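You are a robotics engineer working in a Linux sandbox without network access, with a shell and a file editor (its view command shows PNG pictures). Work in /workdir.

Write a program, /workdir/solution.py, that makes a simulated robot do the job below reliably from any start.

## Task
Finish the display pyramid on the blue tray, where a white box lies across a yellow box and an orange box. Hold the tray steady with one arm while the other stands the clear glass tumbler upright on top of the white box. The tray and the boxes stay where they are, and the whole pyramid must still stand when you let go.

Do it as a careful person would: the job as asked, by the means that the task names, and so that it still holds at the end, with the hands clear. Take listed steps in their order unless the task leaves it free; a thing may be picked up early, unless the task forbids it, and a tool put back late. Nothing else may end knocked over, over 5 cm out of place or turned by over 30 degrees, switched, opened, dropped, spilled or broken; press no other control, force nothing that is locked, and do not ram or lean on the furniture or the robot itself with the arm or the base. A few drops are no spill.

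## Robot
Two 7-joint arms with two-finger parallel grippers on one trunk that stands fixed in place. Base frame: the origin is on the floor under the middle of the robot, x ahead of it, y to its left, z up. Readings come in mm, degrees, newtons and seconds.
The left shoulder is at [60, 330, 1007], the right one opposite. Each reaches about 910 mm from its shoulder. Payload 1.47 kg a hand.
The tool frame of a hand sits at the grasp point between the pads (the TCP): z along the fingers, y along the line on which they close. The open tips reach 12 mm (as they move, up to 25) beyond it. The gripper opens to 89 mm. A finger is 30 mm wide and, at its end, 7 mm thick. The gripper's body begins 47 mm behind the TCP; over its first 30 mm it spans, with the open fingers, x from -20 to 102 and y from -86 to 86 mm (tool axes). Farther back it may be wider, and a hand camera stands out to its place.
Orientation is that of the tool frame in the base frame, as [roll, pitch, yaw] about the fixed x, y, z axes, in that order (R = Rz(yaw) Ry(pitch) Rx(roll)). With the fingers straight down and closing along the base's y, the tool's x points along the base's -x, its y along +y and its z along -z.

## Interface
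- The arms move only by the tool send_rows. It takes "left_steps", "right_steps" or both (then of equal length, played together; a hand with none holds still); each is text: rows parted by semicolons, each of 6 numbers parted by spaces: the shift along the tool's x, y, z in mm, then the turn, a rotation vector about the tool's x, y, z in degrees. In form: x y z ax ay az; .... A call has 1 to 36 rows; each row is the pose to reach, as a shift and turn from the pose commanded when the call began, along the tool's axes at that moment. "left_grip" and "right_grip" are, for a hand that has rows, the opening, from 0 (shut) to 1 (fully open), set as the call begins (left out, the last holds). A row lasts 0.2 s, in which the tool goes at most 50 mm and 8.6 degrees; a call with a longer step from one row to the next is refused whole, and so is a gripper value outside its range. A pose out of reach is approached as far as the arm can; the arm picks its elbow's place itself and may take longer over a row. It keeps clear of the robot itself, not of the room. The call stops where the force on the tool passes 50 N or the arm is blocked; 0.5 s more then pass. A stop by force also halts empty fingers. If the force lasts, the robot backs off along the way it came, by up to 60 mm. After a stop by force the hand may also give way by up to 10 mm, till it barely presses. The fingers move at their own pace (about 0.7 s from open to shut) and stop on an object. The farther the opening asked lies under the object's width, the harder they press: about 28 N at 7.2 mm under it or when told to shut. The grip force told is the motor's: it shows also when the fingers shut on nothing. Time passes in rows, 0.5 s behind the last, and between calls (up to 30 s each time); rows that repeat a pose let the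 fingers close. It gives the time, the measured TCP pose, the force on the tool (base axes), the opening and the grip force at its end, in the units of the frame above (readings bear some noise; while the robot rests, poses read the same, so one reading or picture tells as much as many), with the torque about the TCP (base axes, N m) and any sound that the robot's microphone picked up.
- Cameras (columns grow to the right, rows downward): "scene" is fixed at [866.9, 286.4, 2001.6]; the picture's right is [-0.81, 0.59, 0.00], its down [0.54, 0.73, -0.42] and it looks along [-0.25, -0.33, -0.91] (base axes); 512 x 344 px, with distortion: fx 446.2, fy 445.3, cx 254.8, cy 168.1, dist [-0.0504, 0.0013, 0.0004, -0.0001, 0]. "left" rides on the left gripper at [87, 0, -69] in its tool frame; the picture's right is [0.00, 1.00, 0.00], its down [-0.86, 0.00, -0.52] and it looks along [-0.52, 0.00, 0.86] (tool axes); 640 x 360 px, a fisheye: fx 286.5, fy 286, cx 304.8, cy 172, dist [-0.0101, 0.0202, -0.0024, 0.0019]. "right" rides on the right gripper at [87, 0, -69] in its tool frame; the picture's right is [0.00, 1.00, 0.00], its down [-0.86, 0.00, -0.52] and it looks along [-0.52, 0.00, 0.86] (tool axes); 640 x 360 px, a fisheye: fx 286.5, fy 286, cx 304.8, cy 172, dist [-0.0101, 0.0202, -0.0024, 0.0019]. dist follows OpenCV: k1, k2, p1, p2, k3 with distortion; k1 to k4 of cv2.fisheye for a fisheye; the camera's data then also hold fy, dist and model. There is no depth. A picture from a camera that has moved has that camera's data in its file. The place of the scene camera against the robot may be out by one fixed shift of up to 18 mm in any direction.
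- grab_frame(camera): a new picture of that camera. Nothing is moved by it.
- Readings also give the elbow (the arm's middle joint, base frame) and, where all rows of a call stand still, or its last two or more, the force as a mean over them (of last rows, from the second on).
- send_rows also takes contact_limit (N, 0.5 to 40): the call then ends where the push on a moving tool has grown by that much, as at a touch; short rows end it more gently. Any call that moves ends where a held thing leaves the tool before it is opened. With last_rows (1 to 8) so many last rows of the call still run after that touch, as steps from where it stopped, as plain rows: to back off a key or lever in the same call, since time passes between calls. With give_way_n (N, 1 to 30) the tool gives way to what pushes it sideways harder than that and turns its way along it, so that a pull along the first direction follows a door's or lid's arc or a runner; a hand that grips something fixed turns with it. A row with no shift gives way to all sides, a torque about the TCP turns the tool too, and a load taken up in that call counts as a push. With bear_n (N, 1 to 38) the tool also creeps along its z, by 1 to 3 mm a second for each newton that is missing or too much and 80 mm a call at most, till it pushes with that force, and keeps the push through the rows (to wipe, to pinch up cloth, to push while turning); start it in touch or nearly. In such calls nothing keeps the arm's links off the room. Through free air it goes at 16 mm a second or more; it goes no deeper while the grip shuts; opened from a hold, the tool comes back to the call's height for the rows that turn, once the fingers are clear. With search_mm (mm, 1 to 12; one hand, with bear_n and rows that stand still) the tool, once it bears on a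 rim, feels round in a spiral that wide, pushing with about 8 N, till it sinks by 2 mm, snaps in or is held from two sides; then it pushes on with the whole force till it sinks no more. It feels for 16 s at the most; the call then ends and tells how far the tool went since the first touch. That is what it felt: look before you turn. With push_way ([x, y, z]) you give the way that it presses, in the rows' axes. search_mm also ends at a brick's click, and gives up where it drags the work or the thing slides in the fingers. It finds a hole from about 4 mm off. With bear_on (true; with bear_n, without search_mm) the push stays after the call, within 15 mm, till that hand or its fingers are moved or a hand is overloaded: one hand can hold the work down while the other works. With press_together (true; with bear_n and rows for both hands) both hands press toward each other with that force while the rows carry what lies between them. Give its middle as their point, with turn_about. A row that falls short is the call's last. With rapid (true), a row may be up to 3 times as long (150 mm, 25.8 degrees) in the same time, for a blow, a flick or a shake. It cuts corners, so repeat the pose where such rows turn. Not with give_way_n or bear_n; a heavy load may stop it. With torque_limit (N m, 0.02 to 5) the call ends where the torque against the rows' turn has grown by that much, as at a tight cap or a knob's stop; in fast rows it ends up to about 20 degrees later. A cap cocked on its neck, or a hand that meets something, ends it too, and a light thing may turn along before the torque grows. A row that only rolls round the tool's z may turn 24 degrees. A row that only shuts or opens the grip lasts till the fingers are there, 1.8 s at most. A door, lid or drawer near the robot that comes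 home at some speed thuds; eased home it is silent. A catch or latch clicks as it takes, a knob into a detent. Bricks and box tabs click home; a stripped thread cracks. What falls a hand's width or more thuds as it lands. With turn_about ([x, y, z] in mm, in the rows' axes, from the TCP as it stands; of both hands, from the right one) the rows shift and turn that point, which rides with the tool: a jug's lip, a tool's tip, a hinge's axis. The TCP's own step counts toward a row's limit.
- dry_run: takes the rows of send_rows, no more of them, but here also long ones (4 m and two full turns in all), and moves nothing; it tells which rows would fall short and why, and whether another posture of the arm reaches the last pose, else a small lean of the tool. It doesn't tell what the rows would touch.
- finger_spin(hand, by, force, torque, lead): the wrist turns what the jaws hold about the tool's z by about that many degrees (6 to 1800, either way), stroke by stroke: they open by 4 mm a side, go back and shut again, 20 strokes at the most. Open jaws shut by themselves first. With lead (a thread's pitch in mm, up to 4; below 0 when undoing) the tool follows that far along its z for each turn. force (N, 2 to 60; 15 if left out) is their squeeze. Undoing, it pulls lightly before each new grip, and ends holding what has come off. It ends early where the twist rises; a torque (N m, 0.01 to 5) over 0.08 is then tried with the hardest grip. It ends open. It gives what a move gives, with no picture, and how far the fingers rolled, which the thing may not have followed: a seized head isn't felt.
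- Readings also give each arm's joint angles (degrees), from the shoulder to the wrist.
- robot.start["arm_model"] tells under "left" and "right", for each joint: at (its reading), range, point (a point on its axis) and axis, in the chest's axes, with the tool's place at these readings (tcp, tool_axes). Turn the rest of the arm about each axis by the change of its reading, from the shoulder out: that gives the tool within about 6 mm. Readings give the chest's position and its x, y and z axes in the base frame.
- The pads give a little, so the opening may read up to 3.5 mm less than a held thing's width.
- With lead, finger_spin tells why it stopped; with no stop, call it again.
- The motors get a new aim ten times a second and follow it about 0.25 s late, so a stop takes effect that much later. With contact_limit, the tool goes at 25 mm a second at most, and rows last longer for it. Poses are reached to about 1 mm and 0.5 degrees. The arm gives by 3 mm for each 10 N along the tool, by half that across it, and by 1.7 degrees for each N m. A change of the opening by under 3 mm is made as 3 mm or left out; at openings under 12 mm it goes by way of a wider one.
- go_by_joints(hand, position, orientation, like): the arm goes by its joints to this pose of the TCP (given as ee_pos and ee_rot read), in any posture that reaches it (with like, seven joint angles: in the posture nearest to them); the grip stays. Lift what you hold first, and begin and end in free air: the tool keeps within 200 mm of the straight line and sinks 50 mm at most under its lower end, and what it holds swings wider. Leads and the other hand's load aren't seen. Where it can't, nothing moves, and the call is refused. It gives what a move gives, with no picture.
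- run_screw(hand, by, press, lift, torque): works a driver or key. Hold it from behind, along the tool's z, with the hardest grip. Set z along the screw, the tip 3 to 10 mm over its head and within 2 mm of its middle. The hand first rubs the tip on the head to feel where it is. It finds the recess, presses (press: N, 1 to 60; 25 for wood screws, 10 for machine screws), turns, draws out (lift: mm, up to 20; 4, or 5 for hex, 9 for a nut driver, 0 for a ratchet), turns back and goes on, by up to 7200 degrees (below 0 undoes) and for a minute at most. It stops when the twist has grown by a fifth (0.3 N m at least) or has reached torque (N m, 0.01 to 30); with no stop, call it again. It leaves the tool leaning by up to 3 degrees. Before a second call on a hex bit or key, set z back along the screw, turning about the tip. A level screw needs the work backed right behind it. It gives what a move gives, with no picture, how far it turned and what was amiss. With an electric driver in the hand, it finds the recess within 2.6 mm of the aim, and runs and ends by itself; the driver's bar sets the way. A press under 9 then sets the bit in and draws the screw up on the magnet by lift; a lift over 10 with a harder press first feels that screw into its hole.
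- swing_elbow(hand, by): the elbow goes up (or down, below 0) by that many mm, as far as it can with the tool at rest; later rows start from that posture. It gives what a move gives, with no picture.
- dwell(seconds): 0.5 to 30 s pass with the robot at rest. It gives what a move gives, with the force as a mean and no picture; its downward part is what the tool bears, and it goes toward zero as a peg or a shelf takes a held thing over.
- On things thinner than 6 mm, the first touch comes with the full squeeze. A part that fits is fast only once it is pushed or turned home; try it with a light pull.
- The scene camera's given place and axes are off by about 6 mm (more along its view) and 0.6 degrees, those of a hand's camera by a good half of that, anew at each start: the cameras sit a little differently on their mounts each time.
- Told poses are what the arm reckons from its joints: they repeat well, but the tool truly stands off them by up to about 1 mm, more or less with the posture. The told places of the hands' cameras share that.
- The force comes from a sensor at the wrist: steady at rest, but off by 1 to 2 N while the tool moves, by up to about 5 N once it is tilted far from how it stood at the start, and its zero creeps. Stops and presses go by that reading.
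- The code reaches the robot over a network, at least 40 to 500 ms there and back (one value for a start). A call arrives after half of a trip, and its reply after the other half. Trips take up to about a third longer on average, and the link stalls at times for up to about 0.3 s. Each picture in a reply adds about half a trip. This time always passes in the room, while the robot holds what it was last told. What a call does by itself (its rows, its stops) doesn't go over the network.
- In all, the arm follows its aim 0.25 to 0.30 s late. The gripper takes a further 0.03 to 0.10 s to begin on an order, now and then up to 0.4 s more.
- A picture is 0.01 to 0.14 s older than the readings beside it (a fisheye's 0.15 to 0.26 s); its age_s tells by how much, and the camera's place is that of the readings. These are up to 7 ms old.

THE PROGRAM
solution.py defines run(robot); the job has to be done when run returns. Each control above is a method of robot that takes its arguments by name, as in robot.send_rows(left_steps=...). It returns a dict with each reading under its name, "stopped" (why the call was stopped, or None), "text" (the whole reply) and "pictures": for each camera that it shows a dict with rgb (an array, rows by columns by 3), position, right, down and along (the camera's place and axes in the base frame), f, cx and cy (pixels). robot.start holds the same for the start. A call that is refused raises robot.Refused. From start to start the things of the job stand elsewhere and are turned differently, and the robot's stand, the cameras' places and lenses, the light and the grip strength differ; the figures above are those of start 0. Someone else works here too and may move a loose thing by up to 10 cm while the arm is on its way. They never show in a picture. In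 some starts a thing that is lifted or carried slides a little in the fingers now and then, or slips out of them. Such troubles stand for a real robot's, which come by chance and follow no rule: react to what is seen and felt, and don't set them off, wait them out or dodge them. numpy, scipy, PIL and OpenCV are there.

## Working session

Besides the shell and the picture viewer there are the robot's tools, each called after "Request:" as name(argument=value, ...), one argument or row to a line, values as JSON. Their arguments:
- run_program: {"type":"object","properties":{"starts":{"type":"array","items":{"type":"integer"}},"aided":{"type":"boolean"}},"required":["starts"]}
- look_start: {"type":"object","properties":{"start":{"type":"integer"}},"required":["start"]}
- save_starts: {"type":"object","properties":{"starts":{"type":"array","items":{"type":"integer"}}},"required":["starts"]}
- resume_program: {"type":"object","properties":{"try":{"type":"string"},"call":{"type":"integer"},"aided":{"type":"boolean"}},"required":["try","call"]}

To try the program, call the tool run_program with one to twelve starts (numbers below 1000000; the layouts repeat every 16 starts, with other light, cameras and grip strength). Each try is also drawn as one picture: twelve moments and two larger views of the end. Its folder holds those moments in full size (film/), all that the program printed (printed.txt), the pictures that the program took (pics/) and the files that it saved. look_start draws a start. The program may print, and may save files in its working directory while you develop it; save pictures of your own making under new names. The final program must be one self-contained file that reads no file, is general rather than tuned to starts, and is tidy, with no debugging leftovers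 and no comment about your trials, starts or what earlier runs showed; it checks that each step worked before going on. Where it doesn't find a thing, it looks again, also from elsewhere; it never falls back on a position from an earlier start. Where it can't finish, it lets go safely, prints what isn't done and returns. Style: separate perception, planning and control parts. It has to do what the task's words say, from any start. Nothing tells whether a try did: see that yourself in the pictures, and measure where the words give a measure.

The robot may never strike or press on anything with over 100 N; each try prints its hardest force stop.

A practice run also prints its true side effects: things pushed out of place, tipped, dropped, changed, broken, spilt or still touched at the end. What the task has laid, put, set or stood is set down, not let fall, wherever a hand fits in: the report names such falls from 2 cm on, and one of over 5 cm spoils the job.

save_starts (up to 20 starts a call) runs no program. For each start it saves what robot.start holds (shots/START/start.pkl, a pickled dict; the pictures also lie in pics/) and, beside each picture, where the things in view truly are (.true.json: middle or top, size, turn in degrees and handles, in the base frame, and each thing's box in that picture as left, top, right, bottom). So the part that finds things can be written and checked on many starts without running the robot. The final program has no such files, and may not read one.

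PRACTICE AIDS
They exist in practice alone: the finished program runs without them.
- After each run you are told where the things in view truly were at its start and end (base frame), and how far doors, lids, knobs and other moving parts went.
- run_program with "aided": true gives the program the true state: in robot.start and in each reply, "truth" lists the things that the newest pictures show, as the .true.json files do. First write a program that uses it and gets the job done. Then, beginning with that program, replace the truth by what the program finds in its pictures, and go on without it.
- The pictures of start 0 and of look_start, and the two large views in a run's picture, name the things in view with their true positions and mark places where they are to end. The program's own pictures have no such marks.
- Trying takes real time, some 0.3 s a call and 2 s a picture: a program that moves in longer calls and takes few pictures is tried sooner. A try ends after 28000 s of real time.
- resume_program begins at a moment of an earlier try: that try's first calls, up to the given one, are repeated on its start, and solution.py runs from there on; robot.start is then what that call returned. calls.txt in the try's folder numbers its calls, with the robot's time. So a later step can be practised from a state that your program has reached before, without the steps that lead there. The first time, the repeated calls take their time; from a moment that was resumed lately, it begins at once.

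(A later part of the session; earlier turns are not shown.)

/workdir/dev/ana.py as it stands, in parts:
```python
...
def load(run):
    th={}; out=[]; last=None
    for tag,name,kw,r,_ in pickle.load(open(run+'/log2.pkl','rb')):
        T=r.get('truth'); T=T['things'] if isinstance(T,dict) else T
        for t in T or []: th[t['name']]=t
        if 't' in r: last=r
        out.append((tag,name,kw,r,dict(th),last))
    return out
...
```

Request:
run_program(
  starts=[0,1,2,6,7,10,14,15],
  aided=true,
)

```text
start 0: the program ran to its end; ended at 382 s after 191 calls; force stops 0; side effects: none; picture: runs/010_start0/film.png
truly, at the start (base frame, mm): stock tray middle [750.0, -200.0, 737.0], turned -90.0 degrees; tumbler middle [614.0, 130.0, 766.0], turned 81.0 degrees; valve box middle [750.0, -220.0, 741.0], turned 0.0 degrees; lid middle [650.0, -650.0, 930.0], turned -90.0 degrees; valve box lid middle [750.0, -223.0, 758.0], turned to -0.0 degrees (shut 0.0, open 170.0); box of 30 mm screws middle [690.0, -130.0, 745.0], turned -90.0 degrees; paper bag middle [660.0, 400.0, 796.0]; water bottle middle [650.0, -650.0, 826.0], turned -90.0 degrees
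truly, at the end (base frame, mm): stock tray middle [751.0, -203.0, 737.0], turned -90.0 degrees; tumbler middle [756.0, -227.0, 805.0], turned 59.0 degrees; valve box middle [754.0, -228.0, 741.0], turned 2.0 degrees; valve box lid middle [754.0, -231.0, 758.0], turned to -0.0 degrees (shut 0.0, open 170.0); box of 30 mm screws middle [690.0, -133.0, 745.0], turned -90.0 degrees; box of 40 mm screws middle [810.0, -131.0, 745.0], turned -90.0 degrees; paper bag middle [660.0, 400.0, 796.0]; lid middle [650.0, -650.0, 930.0], turned -90.0 degrees
truly, parts that move: valve box lid turns from 0 (shut) to 170 (open) degrees: -0 at the start, -0 to -0 on the way, -0 at the end; kitchen scale tare button slides from 0 (shut) to 2 (open) mm: -0 at the start, -0 to -0 on the way, -0 at the end
sabotage heading -162 [646.  98. 721.]
Starting over: sabotage
The glass has fallen over and is stood up again.
Starting over: the left hand stayed 6 mm short of its goal
The glass has fallen over and is stood up again.
Starting over: the glass has slid 24 mm down in the fingers
Done: the glass stands upright on the white box, and both hands are clear.

start 1: the program ran to its end; ended at 194 s after 106 calls; force stops 0; side effects: none; picture: runs/010_start1/film.png
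truly, at the start (base frame, mm): stock tray middle [750.0, -150.0, 737.0], turned -90.0 degrees; tumbler middle [612.0, 134.0, 766.0], turned 129.0 degrees; valve box middle [750.0, -170.0, 741.0], turned 0.0 degrees; box of 30 mm screws middle [690.0, -80.0, 745.0], turned -90.0 degrees; paper bag middle [660.0, 450.0, 796.0]
truly, at the end (base frame, mm): stock tray middle [750.0, -150.0, 737.0], turned -90.0 degrees; tumbler middle [750.0, -170.0, 805.0], turned 141.0 degrees; valve box middle [750.0, -170.0, 741.0], turned 0.0 degrees; valve box lid middle [750.0, -173.0, 758.0], turned to -0.0 degrees (shut 0.0, open 170.0); box of 30 mm screws middle [690.0, -80.0, 745.0], turned -90.0 degrees; box of 40 mm screws middle [810.0, -80.0, 745.0], turned -90.0 degrees; kitchen scale tare button middle [824.0, 335.0, 739.0], slid to -0.0 (shut 0.0, open 2.0); white cement pack middle [1038.0, -355.0, 750.0]; paper bag middle [660.0, 450.0, 796.0]; lid middle [650.0, -600.0, 930.0], turned -90.0 degrees
truly, parts that move: valve box lid turns from 0 (shut) to 170 (open) degrees: -0 at the start, -0 to -0 on the way, -0 at the end; kitchen scale tare button slides from 0 (shut) to 2 (open) mm: -0 at the start, -0 to -0 on the way, -0 at the end
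sabotage heading 55 [667. 130. 719.]
Starting over: sabotage
The glass has fallen over and is stood up again.
Starting over: the left hand stayed 38 mm short of its goal
Not done: the glass is not known to stand on the white box (the left hand stayed 124 mm short of its goal).

start 2: the program ran to its end; ended at 48 s after 27 calls; force stops 0; side effects: tumbler tipped; picture: runs/010_start2/film.png
truly, at the start (base frame, mm): stock tray middle [750.0, -150.0, 737.0], turned -90.0 degrees; tumbler middle [696.0, 193.0, 766.0], turned -64.0 degrees; valve box middle [750.0, -170.0, 741.0], turned 0.0 degrees; paper bag middle [660.0, 450.0, 796.0]; box of 30 mm screws middle [690.0, -80.0, 745.0], turned -90.0 degrees; kitchen scale tare button middle [824.0, 335.0, 739.0], slid to -0.0 (shut 0.0, open 2.0); valve box lid middle [750.0, -173.0, 758.0], turned to -0.0 degrees (shut 0.0, open 170.0); box of 40 mm screws middle [810.0, -80.0, 745.0], turned -90.0 degrees
truly, at the end (base frame, mm): stock tray middle [750.0, -150.0, 737.0], turned -90.0 degrees; tumbler middle [681.0, 159.0, 758.0], turned -53.0 degrees; valve box middle [750.0, -170.0, 741.0], turned 0.0 degrees; valve box lid middle [750.0, -173.0, 758.0], turned to -0.0 degrees (shut 0.0, open 170.0); box of 30 mm screws middle [690.0, -80.0, 745.0], turned -90.0 degrees; box of 40 mm screws middle [810.0, -80.0, 745.0], turned -90.0 degrees; kitchen scale tare button middle [824.0, 335.0, 739.0], slid to -0.0 (shut 0.0, open 2.0); paper bag middle [660.0, 450.0, 796.0]; kitchen scale middle [910.0, 390.0, 729.0], turned -90.0 degrees
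truly, parts that move: kitchen scale tare button slides from 0 (shut) to 2 (open) mm: -0 at the start, -0 to -0 on the way, -0 at the end; valve box lid turns from 0 (shut) to 170 (open) degrees: -0 at the start, -0 to -0 on the way, -0 at the end
Starting over: the left hand stayed 24 mm short of its goal
Not done: the glass is not known to stand on the white box (the left hand stayed 70 mm short of its goal).

start 6: the program ran to its end; ended at 122 s after 78 calls; force stops 0; side effects: none; picture: runs/010_start6/film.png
truly, at the start (base frame, mm): stock tray middle [700.0, -150.0, 737.0], turned -90.0 degrees; tumbler middle [616.0, 142.0, 766.0], turned 47.0 degrees; valve box middle [700.0, -170.0, 741.0], turned 0.0 degrees; box of 30 mm screws middle [640.0, -80.0, 745.0], turned -90.0 degrees; valve box lid middle [700.0, -173.0, 758.0], turned to -0.0 degrees (shut 0.0, open 170.0); lid middle [600.0, -600.0, 930.0], turned -90.0 degrees; paper bag middle [610.0, 450.0, 796.0]; water bottle middle [600.0, -600.0, 826.0], turned -90.0 degrees; box of 40 mm screws middle [760.0, -80.0, 745.0], turned -90.0 degrees
truly, at the end (base frame, mm): stock tray middle [700.0, -150.0, 737.0], turned -90.0 degrees; tumbler middle [701.0, -161.0, 805.0], turned 67.0 degrees; valve box middle [700.0, -170.0, 741.0], turned 0.0 degrees; valve box lid middle [700.0, -173.0, 758.0], turned to -0.0 degrees (shut 0.0, open 170.0); box of 30 mm screws middle [640.0, -80.0, 745.0], turned -90.0 degrees; paper bag middle [610.0, 450.0, 796.0]; box of 40 mm screws middle [761.0, -79.0, 745.0], turned -90.0 degrees; lid middle [600.0, -600.0, 930.0], turned -90.0 degrees
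truly, parts that move: valve box lid turns from 0 (shut) to 170 (open) degrees: -0 at the start, -0 to -0 on the way, -0 at the end; kitchen scale tare button slides from 0 (shut) to 2 (open) mm: -0 at the start, -0 to -0 on the way, -0 at the end; angle valve handle turns from 0 (shut) to 90 (open) degrees: 0 at the start, 0 to 0 on the way, 0 at the end; angle valve handle turns from 0 (shut) to 90 (open) degrees: 0 at the start, 0 to 0 on the way, 0 at the end
sabotage heading 31 [577. 151. 720.]
Starting over: sabotage
Done: the glass stands upright on the white box, and both hands are clear.

start 7: the program ran to its end; ended at 254 s after 137 calls; force stops 0; side effects: none; picture: runs/010_start7/film.png
truly, at the start (base frame, mm): stock tray middle [700.0, -150.0, 737.0], turned -90.0 degrees; tumbler middle [579.0, 156.0, 766.0], turned 175.0 degrees; valve box middle [700.0, -170.0, 741.0], turned 0.0 degrees; lid middle [600.0, -600.0, 930.0], turned -90.0 degrees; valve box lid middle [700.0, -173.0, 758.0], turned to -0.0 degrees (shut 0.0, open 170.0); water bottle middle [600.0, -600.0, 826.0], turned -90.0 degrees; box of 30 mm screws middle [640.0, -80.0, 745.0], turned -90.0 degrees; box of 40 mm screws middle [760.0, -80.0, 745.0], turned -90.0 degrees; paper bag middle [610.0, 450.0, 796.0]
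truly, at the end (base frame, mm): stock tray middle [700.0, -150.0, 737.0], turned -90.0 degrees; tumbler middle [699.0, -169.0, 805.0], turned 168.0 degrees; valve box middle [700.0, -170.0, 741.0], turned 0.0 degrees; valve box lid middle [700.0, -173.0, 758.0], turned to -0.0 degrees (shut 0.0, open 170.0); box of 30 mm screws middle [640.0, -80.0, 745.0], turned -90.0 degrees; paper bag middle [610.0, 450.0, 796.0]; box of 40 mm screws middle [760.0, -80.0, 745.0], turned -90.0 degrees; lid middle [600.0, -600.0, 930.0], turned -90.0 degrees
truly, parts that move: valve box lid turns from 0 (shut) to 170 (open) degrees: -0 at the start, -0 to -0 on the way, -0 at the end; kitchen scale tare button slides from 0 (shut) to 2 (open) mm: -0 at the start, -0 to -0 on the way, -0 at the end; angle valve handle turns from 0 (shut) to 90 (open) degrees: 0 at the start, 0 to 0 on the way, 0 at the end; angle valve handle turns from 0 (shut) to 90 (open) degrees: 0 at the start, 0 to 0 on the way, 0 at the end
sabotage heading 17 [630. 121. 722.]
Starting over: sabotage
The glass has fallen over and is stood up again.
Starting over: the glass has slid 24 mm down in the fingers
Done: the glass stands upright on the white box, and both hands are clear.

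start 10: the program ran to its end; ended at 258 s after 117 calls; force stops 0; side effects: none; picture: runs/010_start10/film.png
truly, at the start (base frame, mm): stock tray middle [700.0, -150.0, 737.0], turned -90.0 degrees; tumbler middle [563.0, 297.0, 766.0], turned 81.0 degrees; valve box middle [700.0, -170.0, 741.0], turned 0.0 degrees; box of 30 mm screws middle [640.0, -80.0, 745.0], turned -90.0 degrees; paper bag middle [610.0, 450.0, 796.0]; valve box lid middle [700.0, -173.0, 758.0], turned to -0.0 degrees (shut 0.0, open 170.0); lid middle [600.0, -600.0, 930.0], turned -90.0 degrees
truly, at the end (base frame, mm): stock tray middle [700.0, -150.0, 737.0], turned -90.0 degrees; tumbler middle [701.0, -169.0, 805.0], turned 29.0 degrees; valve box middle [700.0, -170.0, 741.0], turned 0.0 degrees; valve box lid middle [700.0, -173.0, 758.0], turned to -0.0 degrees (shut 0.0, open 170.0); box of 30 mm screws middle [640.0, -80.0, 745.0], turned -90.0 degrees; paper bag middle [610.0, 450.0, 796.0]; box of 40 mm screws middle [760.0, -80.0, 745.0], turned -90.0 degrees; lid middle [600.0, -600.0, 930.0], turned -90.0 degrees
truly, parts that move: valve box lid turns from 0 (shut) to 170 (open) degrees: -0 at the start, -0 to -0 on the way, -0 at the end; kitchen scale tare button slides from 0 (shut) to 2 (open) mm: -0 at the start, -0 to -0 on the way, -0 at the end; angle valve handle turns from 0 (shut) to 90 (open) degrees: 0 at the start, 0 to 0 on the way, 0 at the end; angle valve handle turns from 0 (shut) to 90 (open) degrees: 0 at the start, 0 to 0 on the way, 0 at the end
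sabotage heading -149 [636. 128. 720.]
Starting over: sabotage
The glass has fallen over and is stood up again.
Done: the glass stands upright on the white box, and both hands are clear.

start 14: the program ran to its end; ended at 238 s after 117 calls; force stops 0; side effects: none; picture: runs/010_start14/film.png
truly, at the start (base frame, mm): stock tray middle [700.0, -100.0, 737.0], turned -90.0 degrees; tumbler middle [636.0, 234.0, 766.0], turned 21.0 degrees; valve box middle [700.0, -120.0, 741.0], turned 0.0 degrees; box of 30 mm screws middle [640.0, -30.0, 745.0], turned -90.0 degrees; lid middle [600.0, -550.0, 930.0], turned -90.0 degrees; valve box lid middle [700.0, -123.0, 758.0], turned to -0.0 degrees (shut 0.0, open 170.0)
truly, at the end (base frame, mm): stock tray middle [700.0, -99.0, 737.0], turned -90.0 degrees; tumbler middle [700.0, -118.0, 805.0], turned -27.0 degrees; valve box middle [700.0, -120.0, 741.0], turned 0.0 degrees; valve box lid middle [700.0, -123.0, 758.0], turned to -0.0 degrees (shut 0.0, open 170.0); box of 30 mm screws middle [640.0, -29.0, 745.0], turned -90.0 degrees; box of 40 mm screws middle [760.0, -29.0, 745.0], turned -90.0 degrees; paper bag middle [610.0, 500.0, 796.0]; lid middle [600.0, -550.0, 930.0], turned -90.0 degrees
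truly, parts that move: valve box lid turns from 0 (shut) to 170 (open) degrees: -0 at the start, -0 to -0 on the way, -0 at the end; kitchen scale tare button slides from 0 (shut) to 2 (open) mm: -0 at the start, -0 to -0 on the way, -0 at the end; angle valve handle turns from 0 (shut) to 90 (open) degrees: 0 at the start, 0 to 0 on the way, 0 at the end; angle valve handle turns from 0 (shut) to 90 (open) degrees: 0 at the start, 0 to 0 on the way, 0 at the end
sabotage heading 66 [591. 197. 720.]
Starting over: sabotage
The glass has fallen over and is stood up again.
Done: the glass stands upright on the white box, and both hands are clear.

start 15: the program ran to its end; ended at 227 s after 118 calls; force stops 0; side effects: none; picture: runs/010_start15/film.png
truly, at the start (base frame, mm): stock tray middle [800.0, -150.0, 737.0], turned -90.0 degrees; tumbler middle [634.0, 263.0, 766.0], turned 20.0 degrees; valve box middle [800.0, -170.0, 741.0], turned 0.0 degrees
truly, at the end (base frame, mm): stock tray middle [800.0, -150.0, 737.0], turned -90.0 degrees; tumbler middle [794.0, -172.0, 805.0], turned -13.0 degrees; valve box middle [800.0, -170.0, 741.0], turned 0.0 degrees; valve box lid middle [800.0, -173.0, 758.0], turned to -0.0 degrees (shut 0.0, open 170.0); box of 30 mm screws middle [740.0, -80.0, 745.0], turned -90.0 degrees; box of 40 mm screws middle [860.0, -80.0, 745.0], turned -90.0 degrees; kitchen scale tare button middle [874.0, 335.0, 739.0], slid to -0.0 (shut 0.0, open 2.0); paper bag middle [710.0, 450.0, 796.0]; white cement pack middle [1088.0, -355.0, 750.0]; lid middle [700.0, -600.0, 930.0], turned -90.0 degrees
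truly, parts that move: valve box lid turns from 0 (shut) to 170 (open) degrees: -0 at the start, -0 to -0 on the way, -0 at the end; kitchen scale tare button slides from 0 (shut) to 2 (open) mm: -0 at the start, -0 to -0 on the way, -0 at the end
sabotage heading 92 [688. 213. 719.]
Starting over: sabotage
The glass has fallen over and is stood up again.
Starting over: the left hand stayed 52 mm short of its goal
Not done: the glass is not known to stand on the white box (the left hand stayed 111 mm short of its goal).
```

```bash
cd /workdir && python3 dev/ana.py 010; python3 dev/ana.py f runs/010_start1 28 110 | cut -c1-170
```

```text
010_start0 382s end [ 2.  1. 64.] tray [ 1. -3.  0.] | slid@_sabotage [-18.2   5.7  44. ]; slid@_sabotage [-4.6  5.8 18. ]; STOP@_sabotage stopped in row 3 (left hand): the force on the tool changed ; LOST@set_grip from z770.0 to [637.  92. 758.] tilt 87; slid@stand_glass_up [ 14.2 -23.5   0. ]; slid@stand_glass_up [  8.7  -1.8 -13. ]; slid@set_down [-0.6  2.   6. ]; slid@set_down [-1.4  2.5  6. ]; slid@stand_glass_up [  2.4  -8.1 -17. ]; slid@stand_glass_up [  4.5  -6.5 -18. ]; slid@stand_glass_up [  6.9  -4.8 -17. ]; slid@stand_glass_up [  6.4  -2.3 -17. ]; slid@stand_glass_up [  8.7  -1.1 -17. ]; slid@carry_over_box [ -2.5 -23.8   2. ]
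     > sabotage heading -162 [646.  98. 721.]
     > Starting over: sabotage
     > The glass has fallen over and is stood up again.
     > Starting over: the left hand stayed 6 mm short of its goal
     > The glass has fallen over and is stood up again.
     > Starting over: the glass has slid 24 mm down in the fingers
010_start1 194s end [ 0.  0. 64.] tray [0. 0. 0.] | moved@approach [ 45. -34.   0.]; slid@_sabotage [-15.7   4.5  40. ]; slid@_sabotage [-0.1 -2.   6. ]; STOP@_sabotage stopped in row 2 (left hand): the force on the tool changed ; LOST@set_grip from z776.0 to [701. 154. 758.] tilt 87; slid@stand_glass_up [  1.2  -6.9 -16. ]; slid@stand_glass_up [  4.3  -6.2 -17. ]; slid@stand_glass_up [  6.3  -6.  -18. ]; slid@stand_glass_up [  7.8  -1.8 -17. ]; slid@stand_glass_up [  6.8  -1.5 -17. ]
     > sabotage heading 55 [667. 130. 719.]
     > Starting over: sabotage
     > The glass has fallen over and is stood up again.
     > Starting over: the left hand stayed 38 mm short of its goal
     > Not done: the glass is not known to stand on the white box (the left hand stayed 124 mm short of its goal).
010_start2 48s end [-69. 329.  17.] tray [0. 0. 0.] | moved@approach [ 67. -15.   0.]; slid@_sabotage [-17.3   6.2  45. ]; slid@_sabotage [-5.1  5.9 18. ]; STOP@_sabotage stopped in row 3 (left hand): the force on the tool changed ; LOST@set_grip from z771.0 to [681. 159. 758.] tilt 87
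     > Starting over: the left hand stayed 24 mm short of its goal
     > Not done: the glass is not known to stand on the white box (the left hand stayed 70 mm short of its goal).
010_start6 122s end [ 1.  9. 64.] tray [0. 0. 0.] | slid@_sabotage [-17.9   3.8  44. ]; slid@_sabotage [ 5.4 -7.5 -4. ]; STOP@_sabotage stopped in row 2 (left hand): the force on the tool changed ; LOST@set_grip from z777.0 to [542. 127. 766.] tilt 0
     > sabotage heading 31 [577. 151. 720.]
     > Starting over: sabotage
010_start7 254s end [-1.  1. 64.] tray [0. 0. 0.] | slid@_sabotage [-19.3   5.1  43. ]; slid@_sabotage [-4.4  4.2 16. ]; STOP@_sabotage stopped in row 2 (left hand): the force on the tool changed ; LOST@set_grip from z772.0 to [647. 129. 758.] tilt 87; slid@stand_glass_up [  2.8  -7.4 -17. ]; slid@stand_glass_up [  8.7  -9.9 -24. ]; slid@stand_glass_up [  7.2  -3.  -18. ]; slid@stand_glass_up [  8.   -0.4 -17. ]; slid@stand_glass_up [ 7.7  1.5 -6. ]; slid@carry_over_box [  2.2 -22.5   0. ]
     > sabotage heading 17 [630. 121. 722.]
     > Starting over: sabotage
     > The glass has fallen over and is stood up again.
     > Starting over: the glass has slid 24 mm down in the fingers
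010_start10 258s end [ 1.  1. 64.] tray [0. 0. 0.] | slid@_sabotage [-15.8   4.1  39. ]; slid@_sabotage [-4.3  2.4 13. ]; STOP@_sabotage stopped in row 2 (left hand): the force on the tool changed ; LOST@set_grip from z775.0 to [619. 103. 758.] tilt 87; slid@stand_glass_up [  2.2 -11.6 -15. ]; slid@stand_glass_up [  5.5  -6.4 -17. ]; slid@stand_glass_up [  7.8  -5.7 -17. ]; slid@stand_glass_up [  8.2  -1.8 -17. ]; slid@stand_glass_up [  9.5   0.1 -17. ]; slid@stand_glass_up [ 8.3  2.4 10. ]
     > sabotage heading -149 [636. 128. 720.]
     > Starting over: sabotage
     > The glass has fallen over and is stood up again.
010_start14 238s end [ 0.  2. 64.] tray [0. 1. 0.] | slid@_sabotage [-18.2   6.   44. ]; slid@_sabotage [-3.6  3.1 13. ]; STOP@_sabotage stopped in row 2 (left hand): the force on the tool changed ; LOST@set_grip from z772.0 to [596. 217. 758.] tilt 87; moved@rise_to [-6.  2.  0.]; slid@stand_glass_up [  2.1 -10.7 -15. ]; slid@stand_glass_up [  6.   -7.3 -17. ]; slid@stand_glass_up [  7.7  -4.1 -18. ]; slid@stand_glass_up [  7.9  -2.3 -17. ]; slid@stand_glass_up [ 10.4   0.6 -18. ]; slid@stand_glass_up [ 7.9  4.4 12. ]
     > sabotage heading 66 [591. 197. 720.]
     > Starting over: sabotage
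     > The glass has fallen over and is stood up again.
010_start15 227s end [-6. -2. 64.] tray [0. 0. 0.] | moved@approach [  9. -55.   0.]; slid@_sabotage [-16.9   4.5  45. ]; slid@_sabotage [-3.4  4.3 15. ]; STOP@_sabotage stopped in row 2 (left hand): the force on the tool changed ; LOST@set_grip from z772.0 to [695. 233. 758.] tilt 87; slid@stand_glass_up [  1.9 -10.  -15. ]; slid@stand_glass_up [  6.8  -9.  -21. ]; slid@stand_glass_up [  8.2  -4.  -18. ]; slid@stand_glass_up [  8.   -1.3 -17. ]; slid@stand_glass_up [  8.3   1.4 -16. ]; slid@stand_glass_up [ 8.6  3.7 17. ]; slid@bring_within_reach [  0.2 -19.4   2. ]; slid@carry_over_box [-1.  -3.9  2. ]
     > sabotage heading 92 [688. 213. 719.]
     > Starting over: sabotage
     > The glass has fallen over and is stood up again.
     > Starting over: the left hand stayed 52 mm short of its goal
     > Not done: the glass is not known to stand on the white box (the left hand stayed 111 mm short of its goal).
28 50.7 _sabotage/move l [666.5, 128.8, 979.9] Fz 0.15 w 88.8 T [701.0, 154.0, 758.0] 87  
29 52.1 e_hands/take_up_posts/rise_to/move l [666.2, 129.1, 1028.3] Fz 0.49 w 88.8 T [701.0, 154.0, 758.0] 87  
30 54.7 free_hands/take_up_posts/swing l [389.7, 420.3, 1068.7] Fz 0.2 w 88.8 T [701.0, 154.0, 758.0] 87  
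31 56.1 e_hands/take_up_posts/rise_to/move r [670.5, -164.7, 1029.5] Fz -0.08 w 88.8 T [701.0, 154.0, 758.0] 87  
32 57.3 free_hands/take_up_posts/swing r [665.9, -174.1, 1004.3] Fz 0.1 w 88.8 T [701.0, 154.0, 758.0] 87  
33 58.7 survey_tray/move r [665.7, -173.7, 1004.1] Fz 0.28 w 88.8 T [701.0, 154.0, 758.0] 87  
38 64.3 locate_glass/park/move r [389.6, -419.6, 1069.7] Fz -0.01 w 88.8 T [701.0, 154.0, 758.0] 87  
39 67.5 locate_glass/search_with/move l [520.0, 158.0, 1019.6] Fz 0.3 w 88.8 T [701.0, 154.0, 758.0] 87  
41 70.1 locate_glass/search_with/move l [513.0, 323.0, 1020.3] Fz 0.28 w 88.8 T [701.0, 154.0, 758.0] 87  
43 74.0 locate_glass/search_with/move l [533.3, -17.4, 1017.5] Fz 0.63 w 88.8 T [701.0, 154.0, 758.0] 87  
45 79.2 locate_glass/search_with/move l [518.5, 487.5, 1019.2] Fz -0.37 w 88.8 T [701.0, 154.0, 758.0] 87  
47 85.6 locate_glass/search_with/move l [545.7, -201.5, 1016.5] Fz 0.7 w 88.8 T [701.0, 154.0, 758.0] 87  
49 90.5 locate_glass/search_with/move l [356.4, 171.3, 1018.7] Fz 0.34 w 88.8 T [701.0, 154.0, 758.0] 87  
51 94.3 locate_glass/search_with/move l [663.9, 237.7, 1018.3] Fz 0.37 w 88.8 T [701.0, 154.0, 758.0] 87  
53 97.1 locate_glass/search_with/move l [672.0, 62.3, 1020.5] Fz 0.29 w 88.8 T [701.0, 154.0, 758.0] 87  
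55 105.7 tand_glass_up/approach_fallen/move l [624.5, 175.4, 950.1] Fz 0.32 w 88.8 T [701.0, 154.0, 758.0] 87  
56 108.9 tand_glass_up/approach_fallen/move l [625.5, 175.4, 949.2] Fz -0.14 w 88.8 T [701.0, 154.0, 758.0] 87  
57 111.5 tand_glass_up/approach_fallen/move l [702.9, 189.4, 917.9] Fz 0.26 w 88.8 T [701.0, 154.0, 758.0] 87  
58 113.1 tand_glass_up/approach_fallen/move l [701.3, 188.7, 848.5] Fz -0.03 w 88.8 T [701.0, 154.0, 758.0] 87  
60 114.8 ss/search_with/stand_glass_up/move l [700.9, 189.5, 848.7] Fz 0.07 w 88.8 T [701.0, 154.0, 758.0] 87  
61 119.4 ss/search_with/stand_glass_up/move l [717.9, 174.4, 761.2] Fz 0.08 w 88.8 T [701.0, 154.0, 758.0] 87  
62 121.0 d_glass_up/close_on_glass/set_grip l [717.9, 174.3, 761.2] Fz 0.23 w 77.3 T [702.0, 154.0, 757.0] 87  
63 122.4 ss/search_with/stand_glass_up/move l [718.2, 174.3, 781.8] Fz -2.37 w 77.3 T [702.0, 154.0, 778.0] 88  
64 124.0 ss/search_with/stand_glass_up/move l [691.2, 179.5, 779.3] Fz -2.73 w 77.3 T [675.0, 160.0, 775.0] 87  
65 125.8 ss/search_with/stand_glass_up/move l [691.9, 180.9, 799.2] Fz -2.31 w 77.3 T [674.0, 165.0, 788.0] 71  
66 127.6 ss/search_with/stand_glass_up/move l [691.5, 179.2, 812.4] Fz -2.65 w 77.3 T [675.0, 169.0, 795.0] 54  
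67 129.6 ss/search_with/stand_glass_up/move l [691.1, 180.6, 819.4] Fz -2.55 w 77.3 T [679.0, 176.0, 796.0] 36  
68 131.6 ss/search_with/stand_glass_up/move l [692.0, 180.2, 819.2] Fz -2.27 w 77.3 T [687.0, 179.0, 794.0] 19  
69 133.6 ss/search_with/stand_glass_up/move l [691.2, 180.2, 812.7] Fz -2.54 w 77.3 T [693.0, 180.0, 786.0] 2  
70 136.5 earch_with/stand_glass_up/set_down l [692.2, 179.9, 793.1] Fz -2.5 w 77.3 T [694.0, 180.0, 767.0] 2  (left hand): the force on the tool changed by as muc 
71 137.7 earch_with/stand_glass_up/set_down l [691.4, 179.7, 793.0] Fz -1.17 w 77.3 T [694.0, 180.0, 767.0] 2  
72 139.4 th/stand_glass_up/release/set_grip l [691.5, 179.8, 792.4] Fz -0.01 w 88.8 T [693.0, 180.0, 766.0] 0  
73 141.8 h_with/stand_glass_up/release/move l [645.1, 191.8, 847.7] Fz -0.3 w 88.8 T [693.0, 180.0, 766.0] 0  
75 144.0 locate_glass/park/rise_to/move l [644.5, 191.5, 949.6] Fz -0.37 w 88.8 T [693.0, 180.0, 766.0] 0  
76 147.6 locate_glass/park/move l [390.2, 419.8, 1069.3] Fz 0.05 w 88.8 T [693.0, 180.0, 766.0] 0  
77 153.2 pick_up/approach/move r [637.2, 134.5, 931.3] Fz -0.23 w 88.8 T [693.0, 180.0, 766.0] 0  
79 155.3 pick_up/approach/move r [654.9, 148.4, 846.5] Fz -0.27 w 88.8 T [693.0, 180.0, 766.0] 0  
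81 159.5 pick_up/move r [692.9, 178.5, 791.3] Fz -0.14 w 88.8 T [693.0, 180.0, 766.0] 0  
83 161.8 pick_up/close_on_glass/set_grip r [692.8, 178.5, 791.2] Fz -0.02 w 77.3 T [693.0, 180.0, 766.0] 0  
85 164.0 pick_up/carry/move r [693.3, 177.6, 810.9] Fz -2.87 w 77.3 T [693.0, 180.0, 786.0] 0  
88 166.8 carry_over_box/carry/move r [707.4, 86.2, 812.0] Fz -2.71 w 77.3 T [708.0, 88.0, 787.0] 1  
91 170.5 carry_over_box/carry/move r [707.0, 86.6, 859.4] Fz -2.96 w 77.3 T [707.0, 89.0, 834.0] 1  
94 174.9 carry_over_box/carry/move r [747.5, -172.4, 861.5] Fz -2.63 w 77.3 T [749.0, -171.0, 836.0] 1  
97 177.2 over_box/hover_over_box/carry/move r [748.6, -171.6, 843.7] Fz -2.58 w 77.3 T [750.0, -170.0, 819.0] 0  
99 181.4 hold_tray/move l [621.9, 56.8, 901.4] Fz 0.2 w 30.8 T [750.0, -170.0, 819.0] 0  
100 184.2 nds/let_go/put_glass_down/set_down r [748.4, -171.5, 830.0] Fz -2.2 w 77.3 T [750.0, -170.0, 805.0] 0  (right hand): the force on the tool changed by as mu 
101 185.4 nds/let_go/put_glass_down/set_down r [748.6, -171.5, 830.0] Fz -1.46 w 77.3 T [750.0, -170.0, 805.0] 0  
102 187.0 free_hands/let_go/set_grip r [747.9, -171.9, 829.5] Fz -0.05 w 88.8 T [750.0, -170.0, 805.0] 0  
103 189.2 free_hands/let_go r [728.8, -176.1, 889.6] Fz -0.03 w 88.8 T [750.0, -170.0, 805.0] 0  
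104 190.8 free_hands/let_go r [729.4, -176.4, 949.6] Fz 0.12 w 88.8 T [750.0, -170.0, 805.0] 0  
105 192.8 free_hands/let_go/set_grip l [621.7, 56.5, 901.1] Fz 0.25 w 88.8 T [750.0, -170.0, 805.0] 0  
106 193.6 e_hands/take_up_posts/rise_to/move l [620.6, 55.9, 905.5] Fz 0.4 w 88.8 T [750.0, -170.0, 805.0] 0  
```

```bash
cd /workdir && python3 - <<'EOF'
import sys; sys.path.insert(0,'dev')
from ana import *
for run,a in (('010_start1',(1,2,30,32,38,39,45,47,49,53,55,69,76,77,97,99,105,106)),('010_start15',None),('010_start2',None),('010_start0',None)):
    L=load('runs/'+run); print(run)
    for i,(tag,name,kw,r,th,last) in enumerate(L):
        if 't' not in r: continue
        extra=[l for l in r.get('text','').split('\n') if ':' not in l[:34] and 'allow a turn' not in l]
        extra=[e for e in extra if 'force on the tool' not in e]
        if (a and i in a) or extra or (not a and i>len(L)-2): print(' ',i,tag[-28:],r['left_ee_pos'],np.round(r['left_joint angles']),np.round(r['left_elbow']),np.round(r['right_joint angles']),np.round(r['right_elbow']),[e[:230] for e in extra])
EOF
```

```text
010_start1
  1 y/take_up_posts/rise_to/move [442.3, 136.0, 1043.4] [  40.  -10.  -12.  115.   -2.   75. -151.] [  66.  339. 1304.] [  74.  -42.  -42.  126.  -27.   88. -139.] [  47. -501. 1250.] []
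  2 et_ready/take_up_posts/swing [390.0, 420.0, 1083.2] [-15. -48.  -0. 145.   0.  57.  -0.] [-115.  283. 1243.] [  74.  -42.  -42.  126.  -27.   88. -139.] [  47. -501. 1250.] []
  30 ee_hands/take_up_posts/swing [389.7, 420.3, 1068.7] [-15. -48.   0. 148.   0.  55.  -0.] [-116.  282. 1242.] [  8.   7.   7. 121.  -3.   7.   2.] [ 146. -311. 1291.] []
  32 ee_hands/take_up_posts/swing [390.3, 420.0, 1069.0] [-15. -48.   0. 148.   0.  55.  -0.] [-115.  282. 1243.] [ 28.   7. -12. 124.   9.   4.  -7.] [ 143. -299. 1291.] []
  38 locate_glass/park/move [390.2, 420.0, 1068.9] [-15. -48.   0. 148.   0.  55.  -0.] [-115.  282. 1243.] [ 10. -51. -18. 147. -21.  59.  18.] [-130. -379. 1231.] []
  39 ocate_glass/search_with/move [520.0, 158.0, 1019.6] [ 13. -20.   9. 150.  13.   5.  -9.] [   8.  334. 1300.] [ 10. -51. -18. 147. -21.  58.  18.] [-130. -379. 1231.] []
  45 ocate_glass/search_with/move [518.5, 487.5, 1019.2] [-20. -21.   1. 151.   2.   5.  -2.] [   7.  310. 1299.] [ 10. -51. -18. 147. -21.  58.  18.] [-130. -379. 1231.] []
  47 ocate_glass/search_with/move [545.7, -201.5, 1016.5] [  7.  32.  47.  96. -52.  22.  35.] [ 239.  269. 1237.] [ 10. -51. -18. 147. -21.  58.  18.] [-130. -379. 1231.] []
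  49 ocate_glass/search_with/move [356.4, 171.3, 1018.7] [ 10. -67.  23. 172.  42.  32. -29.] [-190.  352. 1167.] [ 10. -51. -18. 147. -21.  58.  18.] [-130. -379. 1231.] []
  53 ocate_glass/search_with/move [672.0, 62.3, 1020.5] [ -9.  16.  32. 112. -28.  10.  21.] [ 185.  321. 1277.] [ 10. -51. -18. 147. -21.  58.  18.] [-130. -379. 1231.] []
  55 lass_up/approach_fallen/move [624.5, 175.4, 950.1] [ -0.   7.   9. 132. -44.  -5.  38.] [ 149.  322. 1291.] [ 10. -51. -18. 147. -21.  58.  18.] [-130. -379. 1231.] []
  69 rch_with/stand_glass_up/move [691.2, 180.2, 812.7] [ 60.  76. -64. 119. -13. -61.  68.] [ 245.  102. 1058.] [ 10. -51. -18. 147. -21.  58.  18.] [-130. -379. 1231.] []
  76 locate_glass/park/move [390.2, 419.8, 1069.3] [  77.   44. -134.  124. -130.  -75.  126.] [ 137.  165. 1243.] [ 10. -51. -18. 147. -21.  58.  18.] [-130. -379. 1231.] []
  77 pick_up/approach/move [390.3, 419.7, 1069.4] [  76.   44. -133.  123. -130.  -75.  127.] [ 139.  166. 1243.] [ 31.  34.   8.  97. -21.   4.  17.] [ 235. -219. 1221.] []
  97 ox/hover_over_box/carry/move [390.4, 419.7, 1069.4] [  76.   44. -133.  123. -130.  -75.  127.] [ 139.  166. 1243.] [ 14.  38.  -4. 107. -17. -11.  17.] [ 277. -279. 1204.] []
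  99 hold_tray/move [621.9, 56.8, 901.4] [  59.   82. -104.   63.  -89.  -81.  176.] [ 252.  109. 1060.] [ 14.  38.  -4. 107. -17. -11.  17.] [ 277. -279. 1204.] ['left hand out of reach, approached as far as the arm can: row 15 (row 15: joint 7 at its end (1 is at the shoulder); short by 4.0 mm and 0.0 degrees)']
  105 free_hands/let_go/set_grip [621.7, 56.5, 901.1] [  59.   82. -104.   63.  -89.  -81.  176.] [ 251.  108. 1059.] [  7.  23.   4. 112. -17.   0.  14.] [ 221. -307. 1257.] []
  106 s/take_up_posts/rise_to/move [620.6, 55.9, 905.5] [  59.   82. -105.   63.  -89.  -82.  175.] [ 251.  108. 1062.] [  7.  23.   4. 112. -17.   0.  14.] [ 221. -307. 1257.] ['left hand out of reach, approached as far as the arm can: row 1 (row 1: joint 7 at its end (1 is at the shoulder); short by 8.0 mm and 0.0 degrees)']
010_start15
  111 hold_tray/move [660.6, 67.4, 905.7] [  26.   66.   18.   25.  149.  -69. -143.] [ 312.  191. 1081.] [  9.  45.   1.  94. -22.  -4.  19.] [ 302. -292. 1177.] ['left hand out of reach, approached as far as the arm can: row 16 (row 16: the arm is stretched; short by 21.0 mm and 1.0 degrees)']
  118 s/take_up_posts/rise_to/move [658.7, 68.4, 917.6] [  23.   64.   29.   29.  138.  -70. -140.] [ 311.  196. 1095.] [  3.  31.   8.  99. -20.   5.  15.] [ 255. -311. 1231.] ['left hand out of reach, approached as far as the arm can: row 2 (row 2: the arm is stretched; short by 31.0 mm and 0.0 degrees)']
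010_start2
  26 _sabotage/rise_to/move [675.4, 157.6, 955.6] [  4.  60.  22.  28.  -4. 105.  53.] [ 336.  290. 1111.] [  4.  10.   9. 119. -10.   6.   8.] [ 162. -314. 1286.] ['left hand out of reach, approached as far as the arm can: row 7 (row 7: the arm is stretched; short by 17.0 mm and 0.0 degrees)']
  27 s/take_up_posts/rise_to/move [674.5, 157.6, 959.1] [  4.  60.  22.  28.  -4. 106.  53.] [ 336.  289. 1111.] [  4.  10.   9. 119. -10.   6.   8.] [ 162. -314. 1286.] ['left hand out of reach, approached as far as the arm can: row 1 (row 1: the arm is stretched; short by 14.0 mm and 0.0 degrees)']
010_start0
  191 check_pyramid/move [389.2, 419.2, 1070.7] [-18. -48.   3. 148.   3.  56.  -2.] [-113.  270. 1242.] [ 11.   0.  -3. 126.  -0.   9.   0.] [ 114. -322. 1300.] []
```

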